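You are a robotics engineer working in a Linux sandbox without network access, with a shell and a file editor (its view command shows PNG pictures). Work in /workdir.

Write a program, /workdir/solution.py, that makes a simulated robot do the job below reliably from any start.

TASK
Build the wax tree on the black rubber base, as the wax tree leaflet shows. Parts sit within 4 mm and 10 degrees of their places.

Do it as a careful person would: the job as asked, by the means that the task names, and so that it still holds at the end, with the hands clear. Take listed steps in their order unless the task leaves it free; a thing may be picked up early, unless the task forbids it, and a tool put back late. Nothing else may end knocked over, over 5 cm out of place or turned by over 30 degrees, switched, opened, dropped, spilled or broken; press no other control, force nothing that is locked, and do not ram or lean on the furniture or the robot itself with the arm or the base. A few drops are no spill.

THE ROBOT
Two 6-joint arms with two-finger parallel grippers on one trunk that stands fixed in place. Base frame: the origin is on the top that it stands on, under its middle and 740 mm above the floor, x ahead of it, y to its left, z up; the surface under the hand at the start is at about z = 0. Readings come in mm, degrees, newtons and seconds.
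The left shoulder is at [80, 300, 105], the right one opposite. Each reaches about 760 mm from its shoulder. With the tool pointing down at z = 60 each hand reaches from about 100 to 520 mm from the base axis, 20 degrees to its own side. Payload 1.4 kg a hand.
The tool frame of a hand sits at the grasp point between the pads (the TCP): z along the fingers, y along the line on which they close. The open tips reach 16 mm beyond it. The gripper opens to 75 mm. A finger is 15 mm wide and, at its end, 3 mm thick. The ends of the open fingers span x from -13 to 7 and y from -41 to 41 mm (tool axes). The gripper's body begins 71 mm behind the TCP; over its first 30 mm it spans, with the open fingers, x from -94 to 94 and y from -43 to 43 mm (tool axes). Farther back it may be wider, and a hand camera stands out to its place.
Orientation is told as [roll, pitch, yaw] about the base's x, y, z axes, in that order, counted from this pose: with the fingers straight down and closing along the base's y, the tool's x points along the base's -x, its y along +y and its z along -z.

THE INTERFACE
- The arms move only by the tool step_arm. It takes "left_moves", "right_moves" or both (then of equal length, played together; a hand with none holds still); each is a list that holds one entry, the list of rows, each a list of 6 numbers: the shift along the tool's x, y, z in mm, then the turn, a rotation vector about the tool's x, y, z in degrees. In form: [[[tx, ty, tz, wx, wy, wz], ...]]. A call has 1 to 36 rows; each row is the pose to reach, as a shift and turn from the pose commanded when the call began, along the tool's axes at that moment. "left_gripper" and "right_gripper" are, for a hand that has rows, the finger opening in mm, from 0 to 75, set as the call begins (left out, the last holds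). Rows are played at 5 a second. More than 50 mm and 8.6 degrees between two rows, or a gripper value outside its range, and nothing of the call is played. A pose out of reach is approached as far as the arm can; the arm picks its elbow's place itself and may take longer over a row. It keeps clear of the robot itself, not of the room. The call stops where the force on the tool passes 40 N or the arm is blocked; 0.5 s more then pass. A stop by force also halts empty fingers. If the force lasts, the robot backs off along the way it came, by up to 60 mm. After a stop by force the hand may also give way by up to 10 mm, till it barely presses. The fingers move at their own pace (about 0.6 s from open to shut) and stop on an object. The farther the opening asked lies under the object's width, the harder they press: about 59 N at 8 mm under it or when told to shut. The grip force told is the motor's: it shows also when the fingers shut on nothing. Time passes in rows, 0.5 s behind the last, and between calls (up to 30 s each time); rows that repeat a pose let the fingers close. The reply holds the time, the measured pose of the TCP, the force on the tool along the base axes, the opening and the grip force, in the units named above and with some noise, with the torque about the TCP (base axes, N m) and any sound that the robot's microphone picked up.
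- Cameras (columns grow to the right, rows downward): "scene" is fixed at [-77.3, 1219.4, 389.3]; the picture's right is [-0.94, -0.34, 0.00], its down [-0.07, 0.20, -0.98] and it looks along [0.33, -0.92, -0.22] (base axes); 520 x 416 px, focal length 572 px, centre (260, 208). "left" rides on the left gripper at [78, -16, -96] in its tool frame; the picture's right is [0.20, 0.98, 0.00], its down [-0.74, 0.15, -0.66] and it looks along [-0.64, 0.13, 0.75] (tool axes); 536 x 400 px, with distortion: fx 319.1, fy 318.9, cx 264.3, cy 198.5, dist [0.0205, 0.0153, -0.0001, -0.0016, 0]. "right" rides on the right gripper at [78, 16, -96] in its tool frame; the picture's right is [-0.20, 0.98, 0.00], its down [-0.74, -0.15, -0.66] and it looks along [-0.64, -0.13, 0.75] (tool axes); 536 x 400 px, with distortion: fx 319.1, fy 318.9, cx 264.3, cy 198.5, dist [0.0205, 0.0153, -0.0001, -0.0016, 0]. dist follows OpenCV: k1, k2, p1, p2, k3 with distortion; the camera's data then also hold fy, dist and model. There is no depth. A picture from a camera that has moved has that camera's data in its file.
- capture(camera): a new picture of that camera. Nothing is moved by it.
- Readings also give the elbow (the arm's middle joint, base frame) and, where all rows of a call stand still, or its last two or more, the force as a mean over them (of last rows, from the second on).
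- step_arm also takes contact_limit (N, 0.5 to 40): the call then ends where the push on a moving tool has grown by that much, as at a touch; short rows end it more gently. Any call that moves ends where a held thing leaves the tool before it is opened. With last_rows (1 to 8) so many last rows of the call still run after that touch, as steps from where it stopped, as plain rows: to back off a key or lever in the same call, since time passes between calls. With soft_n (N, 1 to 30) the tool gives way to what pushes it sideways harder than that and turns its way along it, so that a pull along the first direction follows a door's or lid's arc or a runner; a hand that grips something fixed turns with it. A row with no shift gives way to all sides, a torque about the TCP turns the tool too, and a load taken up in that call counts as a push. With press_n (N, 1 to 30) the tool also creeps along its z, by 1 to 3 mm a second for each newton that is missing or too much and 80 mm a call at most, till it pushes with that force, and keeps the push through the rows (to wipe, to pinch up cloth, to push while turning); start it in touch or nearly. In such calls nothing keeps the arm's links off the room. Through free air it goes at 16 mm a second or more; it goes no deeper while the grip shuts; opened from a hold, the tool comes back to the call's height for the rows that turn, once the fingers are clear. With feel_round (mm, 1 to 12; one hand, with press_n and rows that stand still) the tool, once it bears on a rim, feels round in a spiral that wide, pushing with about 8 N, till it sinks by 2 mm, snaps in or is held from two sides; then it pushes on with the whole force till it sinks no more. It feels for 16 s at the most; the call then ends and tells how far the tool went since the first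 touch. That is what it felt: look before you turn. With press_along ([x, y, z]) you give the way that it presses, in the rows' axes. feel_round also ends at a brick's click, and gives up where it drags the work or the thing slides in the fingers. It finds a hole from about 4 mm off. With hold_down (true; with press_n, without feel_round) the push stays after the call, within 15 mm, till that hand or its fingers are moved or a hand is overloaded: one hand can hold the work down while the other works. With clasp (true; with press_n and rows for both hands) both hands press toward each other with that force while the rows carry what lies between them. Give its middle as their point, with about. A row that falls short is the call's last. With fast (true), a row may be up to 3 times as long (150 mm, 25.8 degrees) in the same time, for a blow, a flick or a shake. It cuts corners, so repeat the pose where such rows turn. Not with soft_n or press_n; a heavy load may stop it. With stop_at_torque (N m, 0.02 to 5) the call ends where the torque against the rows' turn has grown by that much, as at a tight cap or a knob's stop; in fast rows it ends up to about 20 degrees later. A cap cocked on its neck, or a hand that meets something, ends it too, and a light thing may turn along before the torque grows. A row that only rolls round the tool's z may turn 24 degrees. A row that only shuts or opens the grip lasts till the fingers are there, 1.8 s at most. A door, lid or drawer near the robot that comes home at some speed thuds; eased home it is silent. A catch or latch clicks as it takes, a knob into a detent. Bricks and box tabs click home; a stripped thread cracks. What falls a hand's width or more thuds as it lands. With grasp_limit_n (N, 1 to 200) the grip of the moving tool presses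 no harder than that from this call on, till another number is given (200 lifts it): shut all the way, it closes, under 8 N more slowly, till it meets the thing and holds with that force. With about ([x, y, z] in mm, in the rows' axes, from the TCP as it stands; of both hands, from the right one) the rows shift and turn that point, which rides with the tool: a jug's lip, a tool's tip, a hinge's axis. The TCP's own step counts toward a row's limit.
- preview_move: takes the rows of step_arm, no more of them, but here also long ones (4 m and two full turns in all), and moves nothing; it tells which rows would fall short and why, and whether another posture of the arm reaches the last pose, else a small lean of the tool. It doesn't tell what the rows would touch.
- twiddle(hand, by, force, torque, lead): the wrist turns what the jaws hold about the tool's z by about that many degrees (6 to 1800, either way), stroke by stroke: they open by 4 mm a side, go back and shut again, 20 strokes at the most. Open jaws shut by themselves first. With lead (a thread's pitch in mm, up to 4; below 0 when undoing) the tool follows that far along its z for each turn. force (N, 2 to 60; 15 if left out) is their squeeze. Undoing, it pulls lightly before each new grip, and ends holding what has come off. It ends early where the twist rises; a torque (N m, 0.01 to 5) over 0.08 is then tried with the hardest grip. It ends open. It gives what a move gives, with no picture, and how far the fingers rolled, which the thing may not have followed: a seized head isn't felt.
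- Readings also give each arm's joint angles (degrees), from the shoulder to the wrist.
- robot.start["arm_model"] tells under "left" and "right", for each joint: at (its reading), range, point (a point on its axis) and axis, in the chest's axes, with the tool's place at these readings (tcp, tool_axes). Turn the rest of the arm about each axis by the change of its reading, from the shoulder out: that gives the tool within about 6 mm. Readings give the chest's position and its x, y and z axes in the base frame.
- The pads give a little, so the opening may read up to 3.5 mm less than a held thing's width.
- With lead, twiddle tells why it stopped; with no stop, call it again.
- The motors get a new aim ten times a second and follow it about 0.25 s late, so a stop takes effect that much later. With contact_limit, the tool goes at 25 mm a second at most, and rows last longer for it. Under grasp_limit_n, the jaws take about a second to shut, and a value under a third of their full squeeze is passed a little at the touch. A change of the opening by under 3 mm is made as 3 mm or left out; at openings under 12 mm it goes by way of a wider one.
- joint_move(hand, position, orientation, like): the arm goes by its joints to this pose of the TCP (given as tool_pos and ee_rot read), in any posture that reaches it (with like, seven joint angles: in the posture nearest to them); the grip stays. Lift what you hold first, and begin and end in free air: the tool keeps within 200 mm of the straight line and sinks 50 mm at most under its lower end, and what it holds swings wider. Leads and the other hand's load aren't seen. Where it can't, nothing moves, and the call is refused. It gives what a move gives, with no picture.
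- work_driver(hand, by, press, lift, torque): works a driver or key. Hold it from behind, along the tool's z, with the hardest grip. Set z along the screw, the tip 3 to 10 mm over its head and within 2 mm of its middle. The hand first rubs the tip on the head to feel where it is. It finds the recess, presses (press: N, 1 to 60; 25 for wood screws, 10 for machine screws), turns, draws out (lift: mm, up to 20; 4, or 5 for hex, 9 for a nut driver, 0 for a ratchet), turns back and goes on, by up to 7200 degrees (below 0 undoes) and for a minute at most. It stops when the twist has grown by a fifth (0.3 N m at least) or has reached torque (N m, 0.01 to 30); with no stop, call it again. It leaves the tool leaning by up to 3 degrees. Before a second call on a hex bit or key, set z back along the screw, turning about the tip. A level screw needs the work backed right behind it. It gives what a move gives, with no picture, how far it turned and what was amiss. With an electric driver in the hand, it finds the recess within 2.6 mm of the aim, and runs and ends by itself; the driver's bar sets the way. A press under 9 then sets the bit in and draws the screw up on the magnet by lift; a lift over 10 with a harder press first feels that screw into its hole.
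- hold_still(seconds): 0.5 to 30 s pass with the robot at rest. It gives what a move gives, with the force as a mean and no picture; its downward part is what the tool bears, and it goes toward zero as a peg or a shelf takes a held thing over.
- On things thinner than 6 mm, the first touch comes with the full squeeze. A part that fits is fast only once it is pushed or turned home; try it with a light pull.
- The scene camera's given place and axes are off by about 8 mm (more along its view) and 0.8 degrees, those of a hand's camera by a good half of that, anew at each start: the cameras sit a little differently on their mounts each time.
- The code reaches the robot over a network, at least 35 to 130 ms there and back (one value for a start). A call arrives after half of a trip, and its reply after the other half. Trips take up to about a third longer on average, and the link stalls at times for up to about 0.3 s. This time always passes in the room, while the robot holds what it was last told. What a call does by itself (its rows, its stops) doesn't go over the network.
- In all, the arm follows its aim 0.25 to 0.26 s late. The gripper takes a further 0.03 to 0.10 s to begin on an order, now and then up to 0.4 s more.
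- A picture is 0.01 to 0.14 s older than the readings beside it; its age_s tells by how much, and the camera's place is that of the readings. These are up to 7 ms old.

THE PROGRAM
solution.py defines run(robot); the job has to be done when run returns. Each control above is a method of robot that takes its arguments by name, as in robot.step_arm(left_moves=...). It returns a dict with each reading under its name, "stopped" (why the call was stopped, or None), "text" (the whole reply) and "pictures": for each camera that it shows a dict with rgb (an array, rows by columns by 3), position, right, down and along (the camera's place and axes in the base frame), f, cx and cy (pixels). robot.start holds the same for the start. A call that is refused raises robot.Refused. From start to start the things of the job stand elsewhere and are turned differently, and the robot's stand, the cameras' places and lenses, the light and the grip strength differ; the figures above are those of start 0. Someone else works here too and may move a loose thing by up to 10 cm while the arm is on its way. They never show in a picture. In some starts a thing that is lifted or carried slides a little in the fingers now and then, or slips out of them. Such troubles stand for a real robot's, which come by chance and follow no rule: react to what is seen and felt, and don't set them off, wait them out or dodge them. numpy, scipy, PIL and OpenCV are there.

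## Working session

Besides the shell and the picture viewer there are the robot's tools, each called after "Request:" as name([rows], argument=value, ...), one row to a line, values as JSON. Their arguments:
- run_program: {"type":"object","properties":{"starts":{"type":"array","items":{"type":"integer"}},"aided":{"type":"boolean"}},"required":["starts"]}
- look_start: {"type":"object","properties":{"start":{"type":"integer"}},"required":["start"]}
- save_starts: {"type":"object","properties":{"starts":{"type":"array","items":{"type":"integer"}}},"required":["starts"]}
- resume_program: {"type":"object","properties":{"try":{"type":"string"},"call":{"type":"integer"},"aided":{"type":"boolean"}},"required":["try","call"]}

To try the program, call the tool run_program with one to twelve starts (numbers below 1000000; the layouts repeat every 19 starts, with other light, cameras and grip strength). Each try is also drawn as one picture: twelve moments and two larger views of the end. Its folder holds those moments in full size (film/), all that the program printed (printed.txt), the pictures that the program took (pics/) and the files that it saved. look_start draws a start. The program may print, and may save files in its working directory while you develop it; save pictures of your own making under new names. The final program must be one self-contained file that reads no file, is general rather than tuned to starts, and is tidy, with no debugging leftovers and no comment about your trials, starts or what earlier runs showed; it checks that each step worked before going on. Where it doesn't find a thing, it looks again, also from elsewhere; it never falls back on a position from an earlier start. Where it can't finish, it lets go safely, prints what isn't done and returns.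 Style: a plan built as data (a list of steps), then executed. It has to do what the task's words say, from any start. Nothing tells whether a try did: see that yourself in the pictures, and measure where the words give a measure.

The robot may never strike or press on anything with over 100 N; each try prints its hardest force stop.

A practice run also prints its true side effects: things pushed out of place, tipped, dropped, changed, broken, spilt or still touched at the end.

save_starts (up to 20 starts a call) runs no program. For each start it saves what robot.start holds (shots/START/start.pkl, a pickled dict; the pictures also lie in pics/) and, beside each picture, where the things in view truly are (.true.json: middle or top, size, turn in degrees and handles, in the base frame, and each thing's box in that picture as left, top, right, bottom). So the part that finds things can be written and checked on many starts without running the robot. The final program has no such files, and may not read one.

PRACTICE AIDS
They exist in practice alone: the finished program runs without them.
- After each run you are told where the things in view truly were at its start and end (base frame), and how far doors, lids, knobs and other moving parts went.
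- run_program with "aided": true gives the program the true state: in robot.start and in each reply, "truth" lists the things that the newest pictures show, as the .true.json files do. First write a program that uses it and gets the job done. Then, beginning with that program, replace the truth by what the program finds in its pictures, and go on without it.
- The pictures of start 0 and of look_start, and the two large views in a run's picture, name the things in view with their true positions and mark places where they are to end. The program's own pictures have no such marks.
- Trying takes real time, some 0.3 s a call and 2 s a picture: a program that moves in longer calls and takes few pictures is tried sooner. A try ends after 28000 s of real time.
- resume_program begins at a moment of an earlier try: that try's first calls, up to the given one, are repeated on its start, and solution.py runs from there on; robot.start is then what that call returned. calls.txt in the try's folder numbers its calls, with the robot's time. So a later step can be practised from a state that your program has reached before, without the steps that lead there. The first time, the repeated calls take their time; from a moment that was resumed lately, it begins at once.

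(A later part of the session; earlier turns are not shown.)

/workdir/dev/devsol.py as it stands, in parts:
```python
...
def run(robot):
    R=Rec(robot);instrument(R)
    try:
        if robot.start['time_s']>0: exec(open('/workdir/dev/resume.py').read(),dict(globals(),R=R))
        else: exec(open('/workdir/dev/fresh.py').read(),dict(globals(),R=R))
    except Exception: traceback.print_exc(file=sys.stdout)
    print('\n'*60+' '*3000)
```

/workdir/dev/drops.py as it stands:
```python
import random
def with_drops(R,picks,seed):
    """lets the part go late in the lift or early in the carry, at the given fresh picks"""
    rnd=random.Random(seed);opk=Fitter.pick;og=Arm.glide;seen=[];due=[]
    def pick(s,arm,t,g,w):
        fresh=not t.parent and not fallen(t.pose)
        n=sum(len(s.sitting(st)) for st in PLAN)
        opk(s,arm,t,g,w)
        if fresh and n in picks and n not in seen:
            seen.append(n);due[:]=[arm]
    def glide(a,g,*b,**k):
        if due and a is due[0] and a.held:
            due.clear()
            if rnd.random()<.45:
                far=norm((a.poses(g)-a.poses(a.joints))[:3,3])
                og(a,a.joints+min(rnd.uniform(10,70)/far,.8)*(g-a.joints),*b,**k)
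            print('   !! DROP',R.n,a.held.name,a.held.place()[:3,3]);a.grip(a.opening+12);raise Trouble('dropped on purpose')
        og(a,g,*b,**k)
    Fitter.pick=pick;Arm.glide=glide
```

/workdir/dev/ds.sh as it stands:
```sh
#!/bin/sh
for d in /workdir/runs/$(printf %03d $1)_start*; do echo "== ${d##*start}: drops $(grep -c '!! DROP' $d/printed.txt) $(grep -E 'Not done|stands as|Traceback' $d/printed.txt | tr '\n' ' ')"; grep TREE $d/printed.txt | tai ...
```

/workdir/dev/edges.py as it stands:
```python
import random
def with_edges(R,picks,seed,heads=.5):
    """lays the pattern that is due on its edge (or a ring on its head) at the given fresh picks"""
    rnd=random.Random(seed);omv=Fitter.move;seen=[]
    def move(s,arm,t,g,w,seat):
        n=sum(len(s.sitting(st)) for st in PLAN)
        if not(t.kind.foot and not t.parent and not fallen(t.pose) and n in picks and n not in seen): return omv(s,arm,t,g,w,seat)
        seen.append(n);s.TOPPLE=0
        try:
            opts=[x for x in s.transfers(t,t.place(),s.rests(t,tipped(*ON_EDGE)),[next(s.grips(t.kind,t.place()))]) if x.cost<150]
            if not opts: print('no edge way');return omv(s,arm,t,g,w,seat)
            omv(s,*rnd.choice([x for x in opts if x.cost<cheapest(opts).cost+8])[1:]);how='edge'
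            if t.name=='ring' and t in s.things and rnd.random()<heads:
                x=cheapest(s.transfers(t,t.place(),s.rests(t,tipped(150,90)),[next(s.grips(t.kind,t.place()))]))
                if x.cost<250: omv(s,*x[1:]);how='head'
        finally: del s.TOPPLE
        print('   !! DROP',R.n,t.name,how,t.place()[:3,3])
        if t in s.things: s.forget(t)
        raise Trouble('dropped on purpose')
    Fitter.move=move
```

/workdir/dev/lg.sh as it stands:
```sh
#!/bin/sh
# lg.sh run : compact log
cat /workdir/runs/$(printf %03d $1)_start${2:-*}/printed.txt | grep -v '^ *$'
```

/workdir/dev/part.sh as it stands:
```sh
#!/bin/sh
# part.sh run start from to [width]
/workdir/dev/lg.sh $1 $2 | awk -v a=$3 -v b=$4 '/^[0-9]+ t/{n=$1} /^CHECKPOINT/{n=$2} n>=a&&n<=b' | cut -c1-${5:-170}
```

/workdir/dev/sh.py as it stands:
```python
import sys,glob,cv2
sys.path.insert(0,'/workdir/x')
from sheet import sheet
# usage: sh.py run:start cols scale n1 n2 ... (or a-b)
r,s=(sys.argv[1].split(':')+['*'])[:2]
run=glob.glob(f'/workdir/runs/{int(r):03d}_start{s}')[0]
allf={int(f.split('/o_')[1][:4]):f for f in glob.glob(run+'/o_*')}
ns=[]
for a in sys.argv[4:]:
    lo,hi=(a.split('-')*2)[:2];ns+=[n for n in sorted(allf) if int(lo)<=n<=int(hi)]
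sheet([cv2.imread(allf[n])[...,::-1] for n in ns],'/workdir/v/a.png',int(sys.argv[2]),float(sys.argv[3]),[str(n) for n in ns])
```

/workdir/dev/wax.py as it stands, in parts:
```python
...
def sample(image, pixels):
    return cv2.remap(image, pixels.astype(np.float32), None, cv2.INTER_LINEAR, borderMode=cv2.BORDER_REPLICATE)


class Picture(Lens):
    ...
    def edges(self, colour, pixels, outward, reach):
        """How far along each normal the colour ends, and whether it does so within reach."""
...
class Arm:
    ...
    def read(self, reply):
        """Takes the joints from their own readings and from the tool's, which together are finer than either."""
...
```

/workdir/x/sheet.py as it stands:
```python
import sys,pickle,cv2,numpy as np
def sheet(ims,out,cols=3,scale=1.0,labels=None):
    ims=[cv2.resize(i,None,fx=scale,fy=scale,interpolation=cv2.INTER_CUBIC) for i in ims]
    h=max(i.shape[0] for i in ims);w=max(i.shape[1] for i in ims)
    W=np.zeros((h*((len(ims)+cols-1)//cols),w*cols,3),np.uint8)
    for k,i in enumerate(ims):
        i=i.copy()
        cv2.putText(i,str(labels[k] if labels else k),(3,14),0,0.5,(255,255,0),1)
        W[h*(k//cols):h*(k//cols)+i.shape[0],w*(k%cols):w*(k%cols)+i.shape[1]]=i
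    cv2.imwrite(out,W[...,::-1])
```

```bash
cd /workdir/dev; sh part.sh 75 156 405 418 | grep -vE 'nudge|error'; python sh.py 75:156 4 0.7 409-417
```

```text
CHECKPOINT 409
TREE bu +0/0 | wh -3/0 | ri -6/1 -1/0 +2/3 -5/7
choose cost 113  5.9 s
PICK 409 left ring(241.2,517.8,11.7 y-87 l89.4 e6 m0) width 6 tilt 51
   !! 410 ["left joints allow a turn about the tool's z of: [200.0, -50.0]"]
      glide left [ 84.  10. 117.  65. -35. -66.] err [ 0.02 -0.1   0.13 -0.04 -0.01  0.02] [209. 531.  84.] F [ 0.1 -1.1 -0.4]
411 t574.5 look l riMISS dr1.00/24/6 0.96/25/64 dr0.96/25/11 dr1.00/27/1
Trying again: the ring is not where it should be.
413 t575.3 look l dr1.00/25/4 dr0.92/25/5 dr0.96/27/1 riMISS 0.75/93/0 NEW ['ring(311.7,500.2,6.5 y-106 l91.8 e1 m0)']
415 t576.3 look r 
      glide left [ 53.  -4. 108.  80.   0.   0.] err [ 0.16  0.11 -0.06  0.17 -0.19  0.3 ] [170. 456. 128.] F [0.7 1.1 0.1]
417 t582.6 look l wh0.81/65/0 dr1.00/22/1 dr1.00/29/1 riMISS ri0.82/29/2 LOST ['ring(241.1,517.7,11.8 y-87 l89.4 e6 m2)']
CHECKPOINT 417
TREE bu +0/0 | wh -3/0 | ri -6/1 -1/0 +2/3 -5/7
choose cost 21  5.6 s
PICK 417 left ring(343.3,236.4,41.0 y84 l1.0 e14 m0) width 6 tilt 10
      glide left [-16.   4.  95.  79. -11.  83.] err [ 0.1   0.14  0.07 -0.24 -0.18  0.21] [344. 240. 141.] F [-0.4  0.6 -0.4]
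```

View /workdir/v/a.png

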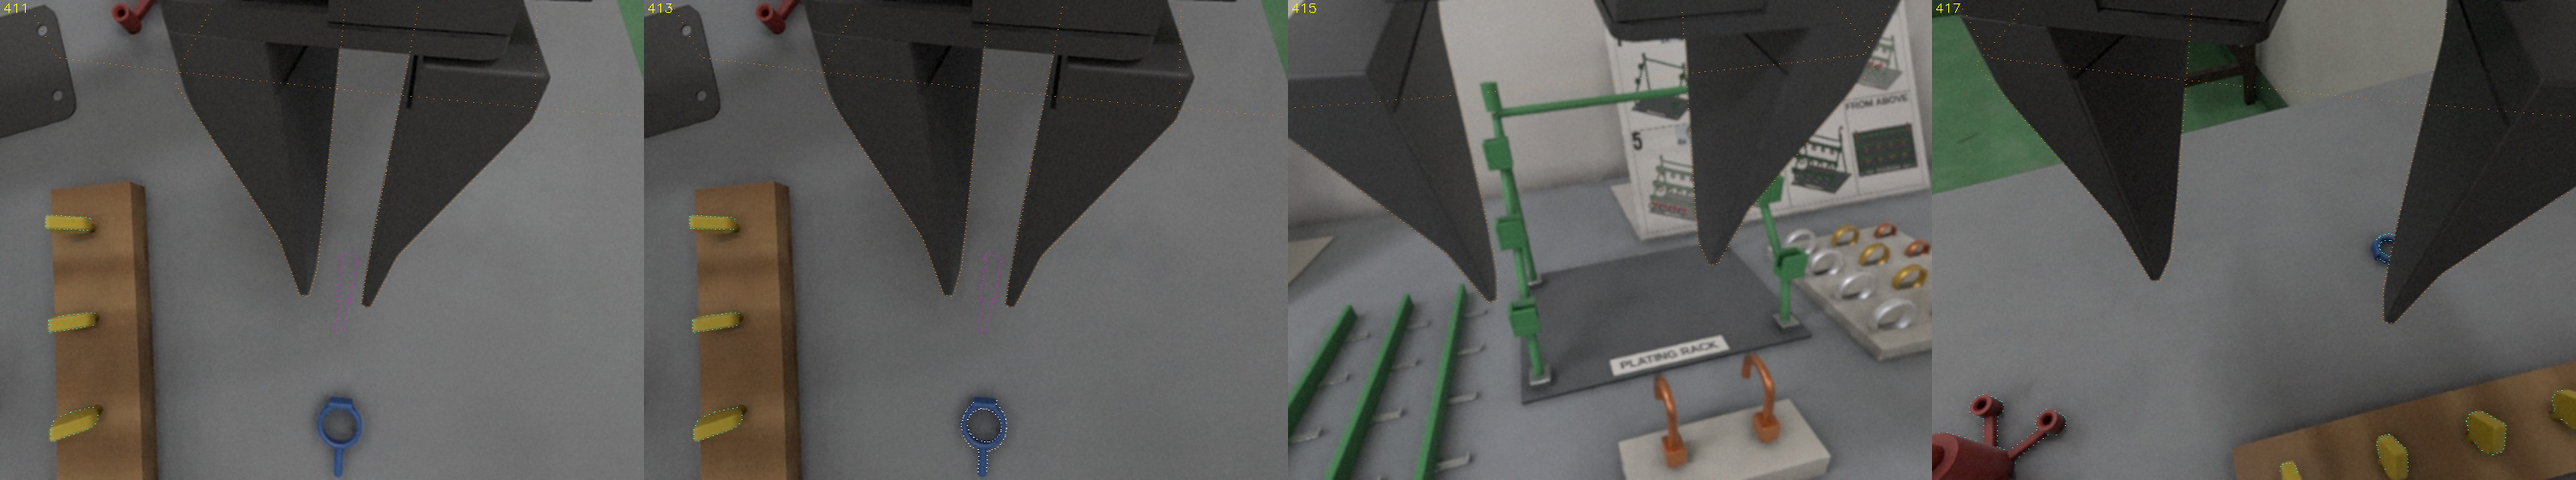

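View /workdir/runs/075_start156/film.png

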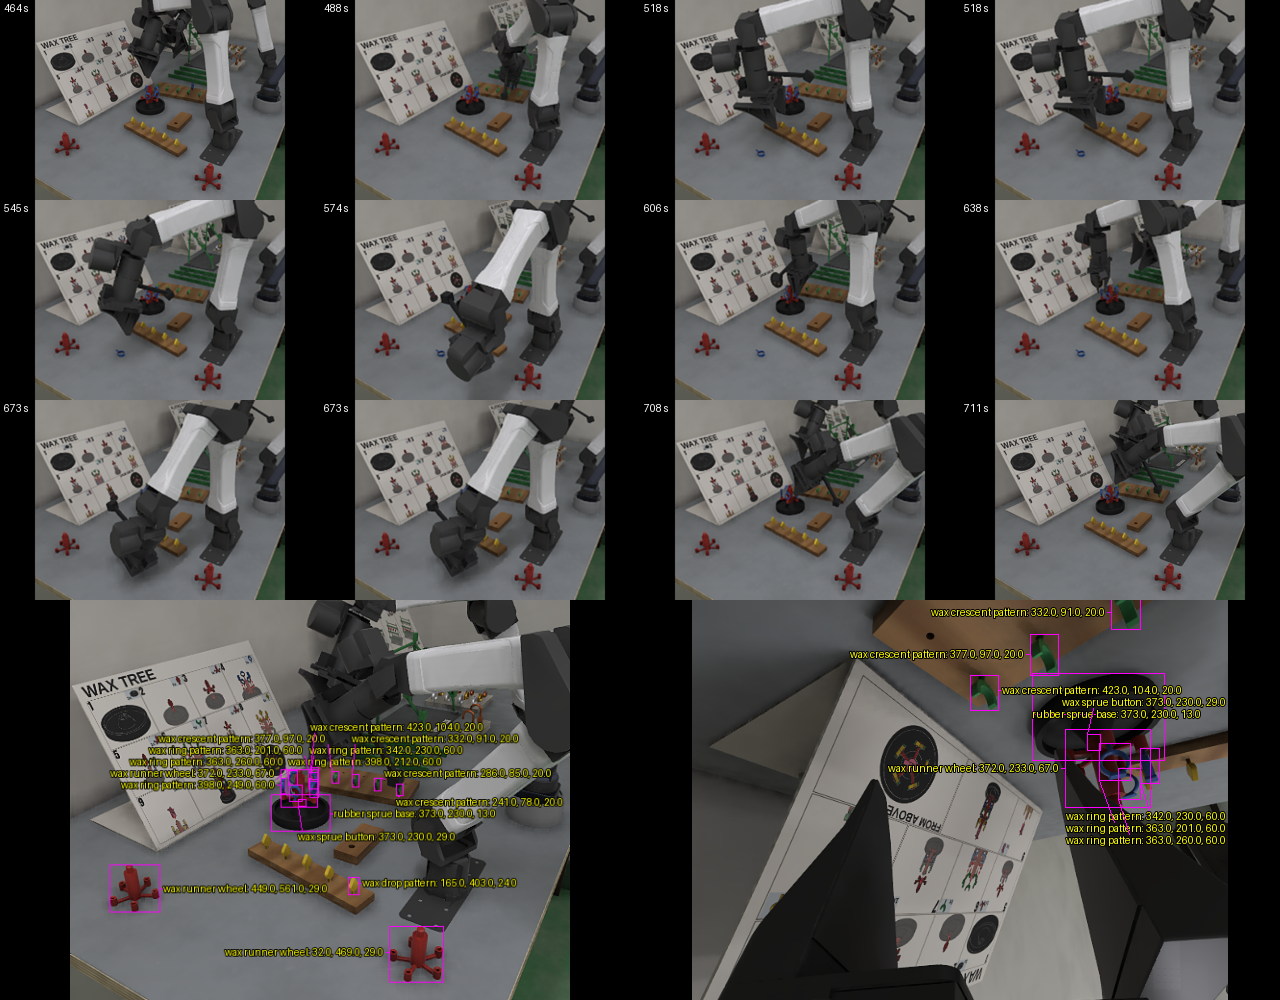

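```bash
cd /workdir/dev; cat > fresh.py <<'E'
import random
exec(open('/workdir/dev/edges.py').read(),globals())
exec(open('/workdir/dev/drops.py').read(),globals())
seed=int(abs(sum(R.start['pictures']['scene']['position'])*100))
picks=random.Random(seed).sample([0,1,7,13,19],1)
print('DROPS',picks)
with_drops(R,picks,seed)
with_edges(R,[4,6,12,18],seed)
wax.run(R)
E
```

```text
(no output)
```

Request:
run_program(starts=[158,159,160,161,162,163,164,165,166,167,168,169], aided=true)

```text
start 158: the program ran to its end; ended at 1683 s after 1323 calls; force stops 0; side effects: none; picture: runs/076_start158/film.png
truly, at the start (base frame, mm): rubber sprue base middle [356.0, 237.0, 13.0], turned -124.0 degrees; wax sprue button middle [228.0, 587.0, 21.0], turned -30.0 degrees; wax runner wheel middle [128.0, 481.0, 29.0], turned 130.0 degrees; wax ring pattern middle [216.0, 37.0, 24.0], turned -80.0 degrees; wax ring pattern middle [261.0, 45.0, 24.0], turned -80.0 degrees; wax ring pattern middle [306.0, 53.0, 24.0], turned -80.0 degrees; wax ring pattern middle [352.0, 61.0, 24.0], turned -80.0 degrees; wax runner wheel middle [345.0, 567.0, 29.0], turned -156.0 degrees; wax crescent pattern middle [162.0, 79.0, 20.0], turned -80.0 degrees; wax crescent pattern middle [207.0, 87.0, 20.0], turned -80.0 degrees; wax crescent pattern middle [253.0, 94.0, 20.0], turned -80.0 degrees; wax crescent pattern middle [298.0, 102.0, 20.0], turned -80.0 degrees; wax crescent pattern middle [343.0, 110.0, 20.0], turned -80.0 degrees; wax runner wheel middle [476.0, 535.0, 29.0], turned -129.0 degrees; wax drop pattern middle [227.0, 383.0, 24.0], turned -93.0 degrees; wax drop pattern middle [273.0, 380.0, 24.0], turned -93.0 degrees
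truly, at the end (base frame, mm): rubber sprue base middle [356.0, 237.0, 13.0], turned -124.0 degrees; wax sprue button middle [356.0, 237.0, 28.0], turned -132.0 degrees; wax runner wheel middle [359.0, 237.0, 66.0], turned 99.0 degrees; wax ring pattern middle [362.0, 266.0, 60.0], turned -13.0 degrees; wax ring pattern middle [387.0, 242.0, 60.0], turned -82.0 degrees; wax ring pattern middle [334.0, 215.0, 60.0], turned -46.0 degrees; wax ring pattern middle [329.0, 251.0, 60.0], turned 64.0 degrees; wax runner wheel middle [356.0, 240.0, 112.0], turned 169.0 degrees; wax crescent pattern middle [333.0, 216.0, 102.0], turned -47.0 degrees; wax crescent pattern middle [361.0, 268.0, 102.0], turned -16.0 degrees; wax crescent pattern middle [387.0, 241.0, 102.0], turned -83.0 degrees; wax crescent pattern middle [329.0, 252.0, 102.0], turned 66.0 degrees; wax runner wheel middle [356.0, 239.0, 158.0], turned 172.0 degrees; wax drop pattern middle [387.0, 242.0, 151.0], turned 100.0 degrees; wax drop pattern middle [330.0, 252.0, 151.0], turned -120.0 degrees; wax drop pattern middle [359.0, 268.0, 151.0], turned -13.0 degrees

start 159: the program ran to its end; ended at 1233 s after 1033 calls; force stops 0; side effects: none; picture: runs/076_start159/film.png
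truly, at the start (base frame, mm): rubber sprue base middle [290.0, 70.0, 13.0], turned -90.0 degrees; wax sprue button middle [155.0, 200.0, 21.0], turned 169.0 degrees; wax runner wheel middle [215.0, 347.0, 29.0], turned 37.0 degrees; wax ring pattern middle [200.0, -142.0, 24.0], turned -72.0 degrees; wax ring pattern middle [244.0, -128.0, 24.0], turned -72.0 degrees; wax ring pattern middle [288.0, -114.0, 24.0], turned -72.0 degrees; wax ring pattern middle [331.0, -101.0, 24.0], turned -72.0 degrees; wax ring pattern middle [375.0, -87.0, 24.0], turned -72.0 degrees; wax runner wheel middle [400.0, 88.0, 29.0], turned -83.0 degrees; wax crescent pattern middle [185.0, -94.0, 20.0], turned -72.0 degrees; wax crescent pattern middle [229.0, -81.0, 20.0], turned -72.0 degrees; wax crescent pattern middle [273.0, -67.0, 20.0], turned -72.0 degrees; wax crescent pattern middle [316.0, -53.0, 20.0], turned -72.0 degrees; wax crescent pattern middle [360.0, -39.0, 20.0], turned -72.0 degrees; wax runner wheel middle [476.0, 370.0, 29.0], turned -112.0 degrees; wax drop pattern middle [217.0, 230.0, 24.0], turned -100.0 degrees
truly, at the end (base frame, mm): rubber sprue base middle [290.0, 70.0, 13.0], turned -90.0 degrees; wax runner wheel middle [293.0, 71.0, 66.0], turned 95.0 degrees; wax ring pattern middle [263.0, 87.0, 60.0], turned -122.0 degrees; wax ring pattern middle [267.0, 51.0, 60.0], turned -53.0 degrees; wax ring pattern middle [302.0, 42.0, 60.0], turned -152.0 degrees; wax runner wheel middle [288.0, 73.0, 112.0], turned -121.0 degrees; wax crescent pattern middle [297.0, 102.0, 102.0], turned 166.0 degrees; wax crescent pattern middle [268.0, 51.0, 102.0], turned -46.0 degrees; wax crescent pattern middle [264.0, 86.0, 102.0], turned -120.0 degrees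; wax crescent pattern middle [303.0, 43.0, 102.0], turned -153.0 degrees; wax runner wheel middle [291.0, 74.0, 158.0], turned 167.0 degrees; wax drop pattern middle [264.0, 89.0, 151.0], turned -116.0 degrees; wax drop pattern middle [302.0, 43.0, 151.0], turned 23.0 degrees; wax drop pattern middle [321.0, 74.0, 151.0], turned -86.0 degrees; wax drop pattern middle [267.0, 51.0, 151.0], turned -49.0 degrees; wax drop pattern middle [296.0, 100.0, 151.0], turned -15.0 degrees

start 160: the program ran to its end; ended at 1524 s after 1227 calls; force stops 0; side effects: none; picture: runs/076_start160/film.png
truly, at the start (base frame, mm): rubber sprue base middle [377.0, 256.0, 13.0], turned 135.0 degrees; wax sprue button middle [214.0, 349.0, 21.0], turned -143.0 degrees; wax runner wheel middle [358.0, 563.0, 29.0], turned -80.0 degrees; wax ring pattern middle [130.0, 64.0, 24.0], turned -101.0 degrees; wax ring pattern middle [175.0, 56.0, 24.0], turned -101.0 degrees; wax ring pattern middle [220.0, 48.0, 24.0], turned -101.0 degrees; wax ring pattern middle [265.0, 39.0, 24.0], turned -101.0 degrees; wax ring pattern middle [311.0, 31.0, 24.0], turned -101.0 degrees; wax runner wheel middle [140.0, 556.0, 29.0], turned -177.0 degrees; wax crescent pattern middle [139.0, 114.0, 20.0], turned -101.0 degrees; wax crescent pattern middle [184.0, 105.0, 20.0], turned -101.0 degrees; wax crescent pattern middle [229.0, 97.0, 20.0], turned -101.0 degrees; wax crescent pattern middle [275.0, 88.0, 20.0], turned -101.0 degrees; wax crescent pattern middle [320.0, 80.0, 20.0], turned -101.0 degrees; wax runner wheel middle [497.0, 541.0, 29.0], turned -14.0 degrees; wax drop pattern middle [260.0, 413.0, 24.0], turned -89.0 degrees
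truly, at the end (base frame, mm): rubber sprue base middle [377.0, 256.0, 13.0], turned 135.0 degrees; wax sprue button middle [377.0, 256.0, 28.0], turned 114.0 degrees; wax runner wheel middle [375.0, 258.0, 112.0], turned -155.0 degrees; wax ring pattern middle [369.0, 225.0, 60.0], turned -6.0 degrees; wax ring pattern middle [399.0, 277.0, 60.0], turned -47.0 degrees; wax ring pattern middle [403.0, 239.0, 60.0], turned 66.0 degrees; wax ring pattern middle [346.0, 253.0, 60.0], turned -89.0 degrees; wax ring pattern middle [365.0, 283.0, 60.0], turned 18.0 degrees; wax runner wheel middle [379.0, 258.0, 66.0], turned 134.0 degrees; wax crescent pattern middle [363.0, 283.0, 102.0], turned 26.0 degrees; wax crescent pattern middle [346.0, 252.0, 102.0], turned -85.0 degrees; wax crescent pattern middle [403.0, 241.0, 102.0], turned 62.0 degrees; wax crescent pattern middle [400.0, 277.0, 102.0], turned 130.0 degrees; wax crescent pattern middle [370.0, 226.0, 102.0], turned -12.0 degrees; wax runner wheel middle [374.0, 255.0, 158.0], turned -82.0 degrees; wax drop pattern middle [404.0, 241.0, 151.0], turned -117.0 degrees

start 161: the program ran to its end; ended at 2159 s after 1571 calls; force stops 0; side effects: none; picture: runs/076_start161/film.png
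truly, at the start (base frame, mm): rubber sprue base middle [349.0, 256.0, 13.0], turned 74.0 degrees; wax sprue button middle [271.0, 239.0, 9.0], turned -104.0 degrees; wax ring pattern middle [271.0, 60.0, 24.0], turned -90.0 degrees; wax ring pattern middle [317.0, 60.0, 24.0], turned -90.0 degrees; wax ring pattern middle [363.0, 61.0, 24.0], turned -90.0 degrees; wax ring pattern middle [409.0, 61.0, 24.0], turned -90.0 degrees; wax ring pattern middle [455.0, 61.0, 24.0], turned -90.0 degrees; wax runner wheel middle [250.0, 499.0, 29.0], turned -46.0 degrees; wax crescent pattern middle [271.0, 110.0, 20.0], turned -90.0 degrees; wax crescent pattern middle [317.0, 110.0, 20.0], turned -90.0 degrees; wax crescent pattern middle [363.0, 111.0, 20.0], turned -90.0 degrees; wax crescent pattern middle [409.0, 111.0, 20.0], turned -90.0 degrees; wax crescent pattern middle [455.0, 111.0, 20.0], turned -90.0 degrees; wax runner wheel middle [413.0, 585.0, 29.0], turned 151.0 degrees; wax drop pattern middle [248.0, 388.0, 24.0], turned -83.0 degrees; wax drop pattern middle [294.0, 393.0, 24.0], turned -83.0 degrees
truly, at the end (base frame, mm): rubber sprue base middle [349.0, 256.0, 13.0], turned 74.0 degrees; wax sprue button middle [349.0, 256.0, 28.0], turned -34.0 degrees; wax runner wheel middle [348.0, 253.0, 112.0], turned -11.0 degrees; wax ring pattern middle [343.0, 226.0, 60.0], turned -9.0 degrees; wax ring pattern middle [375.0, 238.0, 60.0], turned 63.0 degrees; wax ring pattern middle [338.0, 285.0, 60.0], turned 18.0 degrees; wax ring pattern middle [318.0, 252.0, 60.0], turned -81.0 degrees; wax runner wheel middle [348.0, 253.0, 66.0], turned -13.0 degrees; wax crescent pattern middle [371.0, 277.0, 102.0], turned 133.0 degrees; wax crescent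 pattern middle [375.0, 241.0, 102.0], turned 63.0 degrees; wax crescent pattern middle [317.0, 252.0, 102.0], turned 97.0 degrees; wax crescent pattern middle [342.0, 226.0, 102.0], turned -11.0 degrees; wax runner wheel middle [351.0, 258.0, 158.0], turned 129.0 degrees; wax drop pattern middle [318.0, 255.0, 151.0], turned 95.0 degrees; wax drop pattern middle [337.0, 285.0, 151.0], turned 23.0 degrees; wax drop pattern middle [373.0, 276.0, 151.0], turned -50.0 degrees

start 162: the program ran to its end; ended at 1550 s after 1317 calls; force stops 0; side effects: none; picture: runs/076_start162/film.png
truly, at the start (base frame, mm): rubber sprue base middle [424.0, -14.0, 13.0], turned 165.0 degrees; wax sprue button middle [128.0, -64.0, 21.0], turned -172.0 degrees; wax runner wheel middle [215.0, 311.0, 29.0], turned 51.0 degrees; wax ring pattern middle [256.0, -217.0, 24.0], turned -87.0 degrees; wax ring pattern middle [302.0, -215.0, 24.0], turned -87.0 degrees; wax ring pattern middle [348.0, -213.0, 24.0], turned -87.0 degrees; wax ring pattern middle [394.0, -211.0, 24.0], turned -87.0 degrees; wax ring pattern middle [440.0, -208.0, 24.0], turned -87.0 degrees; wax runner wheel middle [176.0, 154.0, 29.0], turned -105.0 degrees; wax crescent pattern middle [254.0, -167.0, 20.0], turned -87.0 degrees; wax crescent pattern middle [300.0, -165.0, 20.0], turned -87.0 degrees; wax crescent pattern middle [346.0, -163.0, 20.0], turned -87.0 degrees; wax crescent pattern middle [391.0, -161.0, 20.0], turned -87.0 degrees; wax crescent pattern middle [437.0, -159.0, 20.0], turned -87.0 degrees; wax runner wheel middle [304.0, 30.0, 29.0], turned 98.0 degrees; wax drop pattern middle [286.0, 183.0, 24.0], turned -100.0 degrees
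truly, at the end (base frame, mm): rubber sprue base middle [424.0, -14.0, 13.0], turned 165.0 degrees; wax runner wheel middle [428.0, -14.0, 158.0], turned 99.0 degrees; wax ring pattern middle [428.0, 18.0, 60.0], turned 165.0 degrees; wax ring pattern middle [438.0, -41.0, 60.0], turned -150.0 degrees; wax ring pattern middle [402.0, -35.0, 60.0], turned 137.0 degrees; wax ring pattern middle [397.0, 1.0, 60.0], turned -123.0 degrees; wax runner wheel middle [425.0, -11.0, 66.0], turned 170.0 degrees; wax crescent pattern middle [402.0, -35.0, 102.0], turned 133.0 degrees; wax crescent pattern middle [455.0, -8.0, 102.0], turned -79.0 degrees; wax crescent pattern middle [431.0, 16.0, 102.0], turned 168.0 degrees; wax crescent pattern middle [438.0, -42.0, 102.0], turned -152.0 degrees; wax crescent pattern middle [398.0, 1.0, 102.0], turned -117.0 degrees; wax runner wheel middle [428.0, -13.0, 112.0], turned 98.0 degrees; wax drop pattern middle [455.0, -9.0, 151.0], turned -81.0 degrees; wax drop pattern middle [439.0, -41.0, 151.0], turned -150.0 degrees; wax drop pattern middle [397.0, 2.0, 151.0], turned -116.0 degrees

start 163: the program ran to its end; ended at 1386 s after 1162 calls; force stops 0; side effects: none; picture: runs/076_start163/film.png
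truly, at the start (base frame, mm): rubber sprue base middle [334.0, -17.0, 13.0], turned 18.0 degrees; wax sprue button middle [122.0, -23.0, 21.0], turned -92.0 degrees; wax runner wheel middle [100.0, 132.0, 29.0], turned 34.0 degrees; wax ring pattern middle [208.0, -306.0, 24.0], turned -67.0 degrees; wax ring pattern middle [250.0, -288.0, 24.0], turned -67.0 degrees; wax ring pattern middle [293.0, -270.0, 24.0], turned -67.0 degrees; wax ring pattern middle [335.0, -253.0, 24.0], turned -67.0 degrees; wax ring pattern middle [378.0, -235.0, 24.0], turned -67.0 degrees; wax runner wheel middle [281.0, 264.0, 29.0], turned 96.0 degrees; wax crescent pattern middle [189.0, -260.0, 20.0], turned -67.0 degrees; wax crescent pattern middle [231.0, -242.0, 20.0], turned -67.0 degrees; wax crescent pattern middle [274.0, -224.0, 20.0], turned -67.0 degrees; wax crescent pattern middle [316.0, -207.0, 20.0], turned -67.0 degrees; wax crescent pattern middle [358.0, -189.0, 20.0], turned -67.0 degrees; wax runner wheel middle [407.0, 283.0, 29.0], turned 159.0 degrees; wax drop pattern middle [258.0, 100.0, 24.0], turned -90.0 degrees
truly, at the end (base frame, mm): rubber sprue base middle [334.0, -17.0, 13.0], turned 18.0 degrees; wax sprue button middle [334.0, -16.0, 28.0], turned -152.0 degrees; wax runner wheel middle [334.0, -13.0, 158.0], turned -180.0 degrees; wax ring pattern middle [316.0, -43.0, 60.0], turned 139.0 degrees; wax ring pattern middle [334.0, 15.0, 60.0], turned -2.0 degrees; wax ring pattern middle [304.0, -5.0, 60.0], turned 73.0 degrees; wax runner wheel middle [337.0, -15.0, 66.0], turned 108.0 degrees; wax crescent pattern middle [351.0, -42.0, 102.0], turned 30.0 degrees; wax crescent pattern middle [333.0, 16.0, 102.0], turned -1.0 degrees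; wax crescent pattern middle [363.0, -7.0, 102.0], turned 104.0 degrees; wax crescent pattern middle [315.0, -40.0, 102.0], turned -38.0 degrees; wax crescent pattern middle [306.0, -5.0, 102.0], turned -113.0 degrees; wax runner wheel middle [337.0, -15.0, 112.0], turned 106.0 degrees; wax drop pattern middle [363.0, -6.0, 151.0], turned -72.0 degrees; wax drop pattern middle [304.0, -7.0, 151.0], turned -108.0 degrees; wax drop pattern middle [333.0, 15.0, 151.0], turned 0.0 degrees

start 164: the program ran to its end; ended at 1208 s after 1046 calls; force stops 0; side effects: none; picture: runs/076_start164/film.png
truly, at the start (base frame, mm): rubber sprue base middle [343.0, -28.0, 13.0], turned -34.0 degrees; wax sprue button middle [463.0, -49.0, 21.0], turned 102.0 degrees; wax runner wheel middle [80.0, 148.0, 29.0], turned 94.0 degrees; wax ring pattern middle [215.0, -285.0, 24.0], turned -66.0 degrees; wax ring pattern middle [257.0, -266.0, 24.0], turned -66.0 degrees; wax ring pattern middle [299.0, -247.0, 24.0], turned -66.0 degrees; wax ring pattern middle [341.0, -228.0, 24.0], turned -66.0 degrees; wax ring pattern middle [383.0, -209.0, 24.0], turned -66.0 degrees; wax runner wheel middle [323.0, 281.0, 29.0], turned 12.0 degrees; wax crescent pattern middle [195.0, -239.0, 20.0], turned -66.0 degrees; wax crescent pattern middle [237.0, -220.0, 20.0], turned -66.0 degrees; wax crescent pattern middle [278.0, -201.0, 20.0], turned -66.0 degrees; wax crescent pattern middle [320.0, -182.0, 20.0], turned -66.0 degrees; wax crescent pattern middle [362.0, -163.0, 20.0], turned -66.0 degrees; wax runner wheel middle [580.0, 247.0, 29.0], turned -88.0 degrees; wax drop pattern middle [227.0, 138.0, 24.0], turned -87.0 degrees
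truly, at the end (base frame, mm): rubber sprue base middle [343.0, -28.0, 13.0], turned -34.0 degrees; wax runner wheel middle [344.0, -30.0, 112.0], turned 37.0 degrees; wax ring pattern middle [313.0, -18.0, 60.0], turned 70.0 degrees; wax runner wheel middle [344.0, -30.0, 66.0], turned 35.0 degrees; wax crescent pattern middle [313.0, -19.0, 102.0], turned -106.0 degrees; wax crescent pattern middle [325.0, -54.0, 102.0], turned -37.0 degrees; wax crescent pattern middle [361.0, -52.0, 102.0], turned -142.0 degrees; wax runner wheel middle [340.0, -27.0, 158.0], turned -109.0 degrees; wax drop pattern middle [360.0, -53.0, 151.0], turned -144.0 degrees; wax drop pattern middle [373.0, -19.0, 151.0], turned -73.0 degrees; wax drop pattern middle [312.0, -20.0, 151.0], turned -112.0 degrees; wax drop pattern middle [325.0, -55.0, 151.0], turned -40.0 degrees; wax drop pattern middle [343.0, 3.0, 151.0], turned 1.0 degrees; wax star pattern middle [343.0, -28.0, 199.0], turned -143.0 degrees; wide pattern board middle [289.0, -225.0, 7.0], turned -65.0 degrees; pronged bar middle [350.0, -374.0, 9.0], turned 0.0 degrees

start 165: the program ran to its end; ended at 1261 s after 1020 calls; force stops 0; side effects: none; picture: runs/076_start165/film.png
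truly, at the start (base frame, mm): rubber sprue base middle [349.0, 88.0, 13.0], turned -100.0 degrees; wax sprue button middle [191.0, -34.0, 21.0], turned -41.0 degrees; wax runner wheel middle [140.0, 201.0, 29.0], turned -47.0 degrees; wax ring pattern middle [182.0, -155.0, 24.0], turned -87.0 degrees; wax ring pattern middle [228.0, -153.0, 24.0], turned -87.0 degrees; wax ring pattern middle [274.0, -150.0, 24.0], turned -87.0 degrees; wax ring pattern middle [320.0, -148.0, 24.0], turned -87.0 degrees; wax runner wheel middle [232.0, 328.0, 29.0], turned 63.0 degrees; wax runner wheel middle [384.0, 316.0, 29.0], turned 95.0 degrees; wax drop pattern middle [395.0, 203.0, 24.0], turned -87.0 degrees; wax drop pattern middle [441.0, 205.0, 24.0], turned -87.0 degrees; wax star pattern middle [396.0, -29.0, 24.0], turned -146.0 degrees; pronged bar middle [350.0, -330.0, 9.0], turned 0.0 degrees; pronged bar middle [350.0, -274.0, 9.0], turned 0.0 degrees; narrow pattern board middle [350.0, 201.0, 7.0], turned -87.0 degrees; pronged bar middle [350.0, -386.0, 9.0], turned 0.0 degrees
truly, at the end (base frame, mm): rubber sprue base middle [349.0, 88.0, 13.0], turned -100.0 degrees; wax runner wheel middle [346.0, 88.0, 158.0], turned -66.0 degrees; wax ring pattern middle [321.0, 75.0, 60.0], turned -62.0 degrees; wax runner wheel middle [346.0, 88.0, 112.0], turned -66.0 degrees; wax crescent pattern middle [320.0, 76.0, 102.0], turned -67.0 degrees; wax runner wheel middle [351.0, 88.0, 66.0], turned 77.0 degrees; wax drop pattern middle [379.0, 83.0, 151.0], turned -103.0 degrees; wax drop pattern middle [352.0, 58.0, 151.0], turned 4.0 degrees; wax drop pattern middle [363.0, 117.0, 151.0], turned -30.0 degrees; wax drop pattern middle [319.0, 78.0, 151.0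], turned -67.0 degrees; wax star pattern middle [348.0, 89.0, 199.0], turned 148.0 degrees; pronged bar middle [350.0, -330.0, 9.0], turned 0.0 degrees; pronged bar middle [350.0, -274.0, 9.0], turned 0.0 degrees; pronged bar middle [350.0, -386.0, 9.0], turned 0.0 degrees; wide pattern board middle [227.0, -128.0, 7.0], turned -87.0 degrees; narrow pattern board middle [351.0, 201.0, 7.0], turned -87.0 degrees

start 166: the program ran to its end; ended at 1895 s after 1499 calls; force stops 1, the hardest at 40 N; side effects: none; picture: runs/076_start166/film.png
truly, at the start (base frame, mm): rubber sprue base middle [392.0, 84.0, 13.0], turned 64.0 degrees; wax sprue button middle [443.0, 400.0, 21.0], turned 79.0 degrees; wax runner wheel middle [219.0, 320.0, 29.0], turned -69.0 degrees; wax ring pattern middle [222.0, -123.0, 24.0], turned -84.0 degrees; wax ring pattern middle [268.0, -118.0, 24.0], turned -84.0 degrees; wax ring pattern middle [314.0, -113.0, 24.0], turned -84.0 degrees; wax ring pattern middle [360.0, -109.0, 24.0], turned -84.0 degrees; wax ring pattern middle [405.0, -104.0, 24.0], turned -84.0 degrees; wax runner wheel middle [345.0, 308.0, 29.0], turned 171.0 degrees; wax crescent pattern middle [217.0, -73.0, 20.0], turned -84.0 degrees; wax crescent pattern middle [263.0, -68.0, 20.0], turned -84.0 degrees; wax crescent pattern middle [309.0, -64.0, 20.0], turned -84.0 degrees; wax crescent pattern middle [354.0, -59.0, 20.0], turned -84.0 degrees; wax crescent pattern middle [400.0, -54.0, 20.0], turned -84.0 degrees; wax runner wheel middle [511.0, 370.0, 29.0], turned 71.0 degrees; wax drop pattern middle [258.0, 200.0, 24.0], turned -90.0 degrees
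truly, at the end (base frame, mm): rubber sprue base middle [392.0, 84.0, 13.0], turned 64.0 degrees; wax runner wheel middle [392.0, 81.0, 112.0], turned 10.0 degrees; wax ring pattern middle [365.0, 69.0, 60.0], turned -63.0 degrees; wax ring pattern middle [369.0, 106.0, 60.0], turned -135.0 degrees; wax runner wheel middle [395.0, 84.0, 66.0], turned 83.0 degrees; wax crescent pattern middle [423.0, 80.0, 102.0], turned -99.0 degrees; wax crescent pattern middle [366.0, 69.0, 102.0], turned -57.0 degrees; wax crescent pattern middle [406.0, 112.0, 102.0], turned 153.0 degrees; wax runner wheel middle [392.0, 82.0, 158.0], turned 11.0 degrees; wax drop pattern middle [369.0, 108.0, 151.0], turned -130.0 degrees; wax drop pattern middle [423.0, 79.0, 151.0], turned -98.0 degrees; wax drop pattern middle [397.0, 54.0, 151.0], turned 9.0 degrees; wax drop pattern middle [406.0, 111.0, 151.0], turned -28.0 degrees; wax drop pattern middle [366.0, 68.0, 151.0], turned -59.0 degrees; wax star pattern middle [392.0, 85.0, 199.0], turned -61.0 degrees; pronged bar middle [350.0, -274.0, 9.0], turned 0.0 degrees

start 167: the program ran to its end; ended at 1438 s after 1189 calls; force stops 0; side effects: none; picture: runs/076_start167/film.png
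truly, at the start (base frame, mm): rubber sprue base middle [361.0, -64.0, 13.0], turned 62.0 degrees; wax sprue button middle [180.0, -46.0, 21.0], turned -107.0 degrees; wax runner wheel middle [169.0, 235.0, 29.0], turned -19.0 degrees; wax ring pattern middle [230.0, -269.0, 24.0], turned -79.0 degrees; wax ring pattern middle [276.0, -260.0, 24.0], turned -79.0 degrees; wax ring pattern middle [321.0, -252.0, 24.0], turned -79.0 degrees; wax ring pattern middle [366.0, -243.0, 24.0], turned -79.0 degrees; wax runner wheel middle [362.0, 285.0, 29.0], turned -110.0 degrees; wax crescent pattern middle [221.0, -219.0, 20.0], turned -79.0 degrees; wax crescent pattern middle [266.0, -211.0, 20.0], turned -79.0 degrees; wax crescent pattern middle [312.0, -203.0, 20.0], turned -79.0 degrees; wax crescent pattern middle [357.0, -194.0, 20.0], turned -79.0 degrees; wax runner wheel middle [521.0, 291.0, 29.0], turned -105.0 degrees; wax drop pattern middle [176.0, 68.0, 24.0], turned -86.0 degrees; wax drop pattern middle [222.0, 70.0, 24.0], turned -86.0 degrees; wax star pattern middle [255.0, -127.0, 8.0], turned -6.0 degrees
truly, at the end (base frame, mm): rubber sprue base middle [361.0, -64.0, 13.0], turned 62.0 degrees; wax sprue button middle [361.0, -64.0, 28.0], turned 177.0 degrees; wax runner wheel middle [359.0, -62.0, 158.0], turned -142.0 degrees; wax ring pattern middle [363.0, -94.0, 60.0], turned -175.0 degrees; wax ring pattern middle [390.0, -69.0, 60.0], turned -101.0 degrees; wax ring pattern middle [332.0, -79.0, 60.0], turned -71.0 degrees; wax runner wheel middle [362.0, -62.0, 66.0], turned 150.0 degrees; wax crescent pattern middle [365.0, -95.0, 102.0], turned -176.0 degrees; wax crescent pattern middle [378.0, -37.0, 102.0], turned -28.0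 degrees; wax crescent pattern middle [340.0, -41.0, 102.0], turned -139.0 degrees; wax crescent pattern middle [391.0, -71.0, 102.0], turned -101.0 degrees; wax crescent pattern middle [332.0, -77.0, 102.0], turned -62.0 degrees; wax runner wheel middle [359.0, -62.0, 112.0], turned -138.0 degrees; wax drop pattern middle [391.0, -73.0, 151.0], turned -106.0 degrees; wax drop pattern middle [342.0, -40.0, 151.0], turned -136.0 degrees; wax drop pattern middle [362.0, -95.0, 151.0], turned -174.0 degrees

start 168: the program ran to its end; ended at 1480 s after 1229 calls; force stops 0; side effects: none; picture: runs/076_start168/film.png
truly, at the start (base frame, mm): rubber sprue base middle [337.0, 183.0, 13.0], turned -86.0 degrees; wax sprue button middle [427.0, 229.0, 21.0], turned 10.0 degrees; wax runner wheel middle [276.0, 382.0, 29.0], turned 13.0 degrees; wax ring pattern middle [252.0, 19.0, 24.0], turned -91.0 degrees; wax ring pattern middle [298.0, 18.0, 24.0], turned -91.0 degrees; wax ring pattern middle [344.0, 17.0, 24.0], turned -91.0 degrees; wax ring pattern middle [390.0, 17.0, 24.0], turned -91.0 degrees; wax ring pattern middle [436.0, 16.0, 24.0], turned -91.0 degrees; wax runner wheel middle [97.0, 451.0, 29.0], turned -125.0 degrees; wax crescent pattern middle [253.0, 69.0, 20.0], turned -91.0 degrees; wax crescent pattern middle [299.0, 68.0, 20.0], turned -91.0 degrees; wax crescent pattern middle [345.0, 67.0, 20.0], turned -91.0 degrees; wax crescent pattern middle [391.0, 67.0, 20.0], turned -91.0 degrees; wax crescent pattern middle [437.0, 66.0, 20.0], turned -91.0 degrees; wax runner wheel middle [438.0, 407.0, 29.0], turned -117.0 degrees; wax drop pattern middle [258.0, 300.0, 24.0], turned -90.0 degrees
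truly, at the end (base frame, mm): rubber sprue base middle [337.0, 183.0, 13.0], turned -86.0 degrees; wax sprue button middle [337.0, 183.0, 28.0], turned -54.0 degrees; wax runner wheel middle [335.0, 185.0, 66.0], turned -128.0 degrees; wax ring pattern middle [346.0, 213.0, 60.0], turned -25.0 degrees; wax ring pattern middle [368.0, 182.0, 60.0], turned -88.0 degrees; wax ring pattern middle [314.0, 205.0, 60.0], turned 56.0 degrees; wax ring pattern middle [311.0, 166.0, 60.0], turned -57.0 degrees; wax runner wheel middle [338.0, 181.0, 158.0], turned 16.0 degrees; wax crescent pattern middle [368.0, 184.0, 102.0], turned 92.0 degrees; wax crescent pattern middle [313.0, 203.0, 102.0], turned -129.0 degrees; wax crescent pattern middle [311.0, 166.0, 102.0], turned -57.0 degrees; wax crescent pattern middle [348.0, 213.0, 102.0], turned -20.0 degrees; wax runner wheel middle [335.0, 186.0, 112.0], turned -128.0 degrees; wax drop pattern middle [368.0, 182.0, 151.0], turned 87.0 degrees; wax drop pattern middle [313.0, 203.0, 151.0], turned 50.0 degrees; wax drop pattern middle [346.0, 154.0, 151.0], turned 16.0 degrees

start 169: the program ran to its end; ended at 1261 s after 1066 calls; force stops 0; side effects: none; picture: runs/076_start169/film.png
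truly, at the start (base frame, mm): rubber sprue base middle [339.0, -37.0, 13.0], turned -96.0 degrees; wax sprue button middle [147.0, -43.0, 21.0], turned -138.0 degrees; wax runner wheel middle [251.0, 301.0, 29.0], turned -81.0 degrees; wax ring pattern middle [268.0, -273.0, 24.0], turned -92.0 degrees; wax ring pattern middle [314.0, -274.0, 24.0], turned -92.0 degrees; wax ring pattern middle [360.0, -276.0, 24.0], turned -92.0 degrees; wax ring pattern middle [406.0, -277.0, 24.0], turned -92.0 degrees; wax ring pattern middle [452.0, -279.0, 24.0], turned -92.0 degrees; wax crescent pattern middle [316.0, -224.0, 20.0], turned -92.0 degrees; wax crescent pattern middle [362.0, -226.0, 20.0], turned -92.0 degrees; wax crescent pattern middle [408.0, -227.0, 20.0], turned -92.0 degrees; wax crescent pattern middle [454.0, -229.0, 20.0], turned -92.0 degrees; wax runner wheel middle [444.0, 302.0, 29.0], turned -14.0 degrees; wax drop pattern middle [166.0, 71.0, 24.0], turned -75.0 degrees; wax drop pattern middle [211.0, 83.0, 24.0], turned -75.0 degrees; wax drop pattern middle [255.0, 94.0, 24.0], turned -75.0 degrees
truly, at the end (base frame, mm): rubber sprue base middle [339.0, -37.0, 13.0], turned -96.0 degrees; wax runner wheel middle [337.0, -39.0, 66.0], turned -36.0 degrees; wax ring pattern middle [357.0, -62.0, 60.0], turned -141.0 degrees; wax runner wheel middle [338.0, -33.0, 158.0], turned -177.0 degrees; wax drop pattern middle [359.0, -61.0, 151.0], turned -141.0 degrees; wax drop pattern middle [367.0, -25.0, 151.0], turned -70.0 degrees; wax star pattern middle [339.0, -36.0, 199.0], turned -35.0 degrees; pronged bar middle [350.0, -374.0, 9.0], turned 0.0 degrees; wide pattern board middle [362.0, -251.0, 7.0], turned -92.0 degrees; pronged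 bar middle [350.0, -430.0, 9.0], turned 0.0 degrees; narrow pattern board middle [257.0, 95.0, 7.0], turned -75.0 degrees; pronged bar middle [350.0, -486.0, 9.0], turned 0.0 degrees; sprue block middle [225.0, -30.0, 9.0], turned -90.0 degrees; copper hook middle [238.0, -630.0, 38.0], turned -90.0 degrees; hook block middle [225.0, -660.0, 10.0], turned -90.0 degrees; copper hook middle [238.0, -690.0, 38.0], turned -90.0 degrees
```

```bash
cd /workdir/dev; sh ds.sh 76
```

```text
== 158: drops 4 The wax tree stands as the leaflet shows it. 
TREE bu -0/0 | wh -0/0 | ri -0/1 +1/0 -0/2 -1/6 +1/1 | wh -2/0 | cr +1/0 +2/0 -6/1 -2/7 +5/0 | wh +1/0 | dr -1/0 +3/4 +0/0 -1/7 -3/7 | st -1/0
      1 Trying again: stopped in row 8 (left hand): the held thing left the tool; the commanded pose is now the measur
      1 Trying again: stopped in row 9 (left hand): the held thing left the tool; the commanded pose is now the measur
      1 Trying again: the crescent sits badly in the hand.
      1 Trying again: the right arm does not reach that far.
      1 Trying again: the ring sits badly in the hand.
== 159: drops 2 The wax tree stands as the leaflet shows it. 
TREE bu +0/0 | wh -3/0 | ri +4/0 +5/8 +5/0 -1/1 -3/0 | wh +1/0 | cr +3/0 +4/0 -5/0 -1/0 -0/8 | wh +1/0 | dr +3/8 -2/0 +0/0 +0/0 -1/5 | st -2/0
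      1 Trying again: stopped in row 4 (right hand): the arm was blocked; the commanded pose is now the measured one.
      1 Trying again: stopped in row 8 (right hand): the held thing left the tool; the commanded pose is now the measu
      1 Trying again: the drop sits badly in the hand.
== 160: drops 3 The wax tree stands as the leaflet shows it. 
TREE bu -0/0 | wh -1/0 | ri -7/6 +4/7 +4/8 +0/0 -5/7 | wh -1/0 | cr -2/0 -0/5 +1/5 -2/1 +0/0 | wh -1/0 | dr +2/1 -0/0 +1/0 +1/1 -0/0 | st +2/0
      1 Trying again: the drop sticks in its hole.
      1 Trying again: the ring sits badly in the hand.
== 161: drops 3 The wax tree stands as the leaflet shows it. 
TREE bu -0/0 | wh -1/0 | ri +5/3 +4/9 -4/8 +5/8 +5/8 | wh +2/0 | cr +5/0 +0/0 -0/0 +2/1 +0/0 | wh -2/0 | dr -2/1 +4/8 +1/0 +1/0 +2/0 | st -0/0
      1 Trying again: the drop is not in sight.
      1 Trying again: the drop sticks in its hole.
      2 Trying again: the fingers did not close on the drop.
      1 Trying again: the ring sits badly in the hand.
== 162: drops 5 The wax tree stands as the leaflet shows it. 
TREE bu +0/0 | wh +1/0 | ri -5/0 +3/0 +4/0 +2/7 -4/8 | wh -0/0 | cr +2/0 +2/8 -2/3 +0/0 -1/0 | wh +2/1 | dr +3/0 +0/0 -1/5 +1/5 -3/8 | st +1/0
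== 163: drops 3 The wax tree stands as the leaflet shows it. 
TREE bu -0/0 | wh -3/0 | ri -1/6 +5/7 -2/0 -1/7 -1/7 | wh -1/0 | cr -0/0 -5/0 -2/0 +1/7 -3/8 | wh +1/0 | dr -1/1 +0/0 -1/0 +0/0 +3/0 | st +2/0
      1 Trying again: the drop sits badly in the hand.
      1 Trying again: the ring sits badly in the hand.
== 164: drops 2 The wax tree stands as the leaflet shows it. 
TREE bu -0/0 | wh +3/0 | ri -1/0 -1/0 -2/0 -1/0 -2/0 | wh +2/0 | cr -2/0 +1/0 -0/0 +2/0 +1/0 | wh +0/0 | dr -1/8 +0/0 -1/1 +1/0 -1/7 | st +0/0
      1 Trying again: the drop sits badly in the hand.
      1 Trying again: the right arm has no free way.
      1 Trying again: the ring sits badly in the hand.
== 165: drops 2 The wax tree stands as the leaflet shows it. 
TREE bu +0/0 | wh +0/0 | ri +3/7 +4/7 +2/0 -1/0 +4/7 | wh +1/0 | cr +1/0 -1/0 +0/0 +1/8 -4/0 | wh +1/0 | dr -1/0 -1/0 -0/6 -2/4 -2/7 | st -0/0
      1 Trying again: the drop sits badly in the hand.
      2 Trying again: the ring sits badly in the hand.
== 166: drops 3 The wax tree stands as the leaflet shows it. 
TREE bu -0/0 | wh +1/0 | ri -2/0 -2/0 -1/0 -0/0 -1/0 | wh -1/0 | cr -1/0 -0/0 -0/0 +4/8 +1/0 | wh -1/0 | dr +1/7 -1/0 -2/7 -2/7 +2/7 | st +0/0
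      1 Trying again: stopped in row 18 (right hand): the held thing left the tool; the commanded pose is now the meas
      1 Trying again: stopped in row 2 (right hand): the force on the tool passed its limit at 40 N (the readings are 
      2 Trying again: stopped in row 7 (right hand): the held thing left the tool; the commanded pose is now the measu
      1 Trying again: the drop sits badly in the hand.
      4 Trying again: the fingers did not close on the star.
      1 Trying again: the ring sits badly in the hand.
== 167: drops 2 The wax tree stands as the leaflet shows it. 
TREE bu +0/0 | wh -2/0 | ri -2/0 -5/8 -0/5 +1/6 -3/7 | wh +1/0 | cr +4/0 -2/0 +1/0 +2/7 -1/0 | wh -3/0 | dr +5/1 -1/0 +1/0 -1/0 -2/4 | st +1/0
      1 Trying again: the drop sits badly in the hand.
      1 Trying again: the right hand does not come to rest at its goal.
      1 Trying again: the ring sits badly in the hand.
== 168: drops 3 The wax tree stands as the leaflet shows it. 
TREE bu +0/0 | wh -0/0 | ri +5/7 -0/0 +5/8 +4/0 -4/8 | wh -0/0 | cr +1/0 +4/8 -0/0 -1/1 -1/0 | wh +0/0 | dr +1/7 -3/0 +0/6 +0/0 -1/0 | st -2/0
      1 Trying again: the ring is not where it should be.
      1 Trying again: the ring sits badly in the hand.
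== 169: drops 3 The wax tree stands as the leaflet shows it. 
TREE bu -0/0 | wh +3/0 | ri +2/0 +0/0 -1/0 -1/0 +6/0 | wh -2/0 | cr +1/0 +1/0 +0/0 -1/0 +0/0 | wh +2/0 | dr -1/7 -1/3 -0/0 -0/3 +1/7 | st +1/0
      1 Trying again: the drop sits badly in the hand.
      1 Trying again: the right arm has no free way.
```

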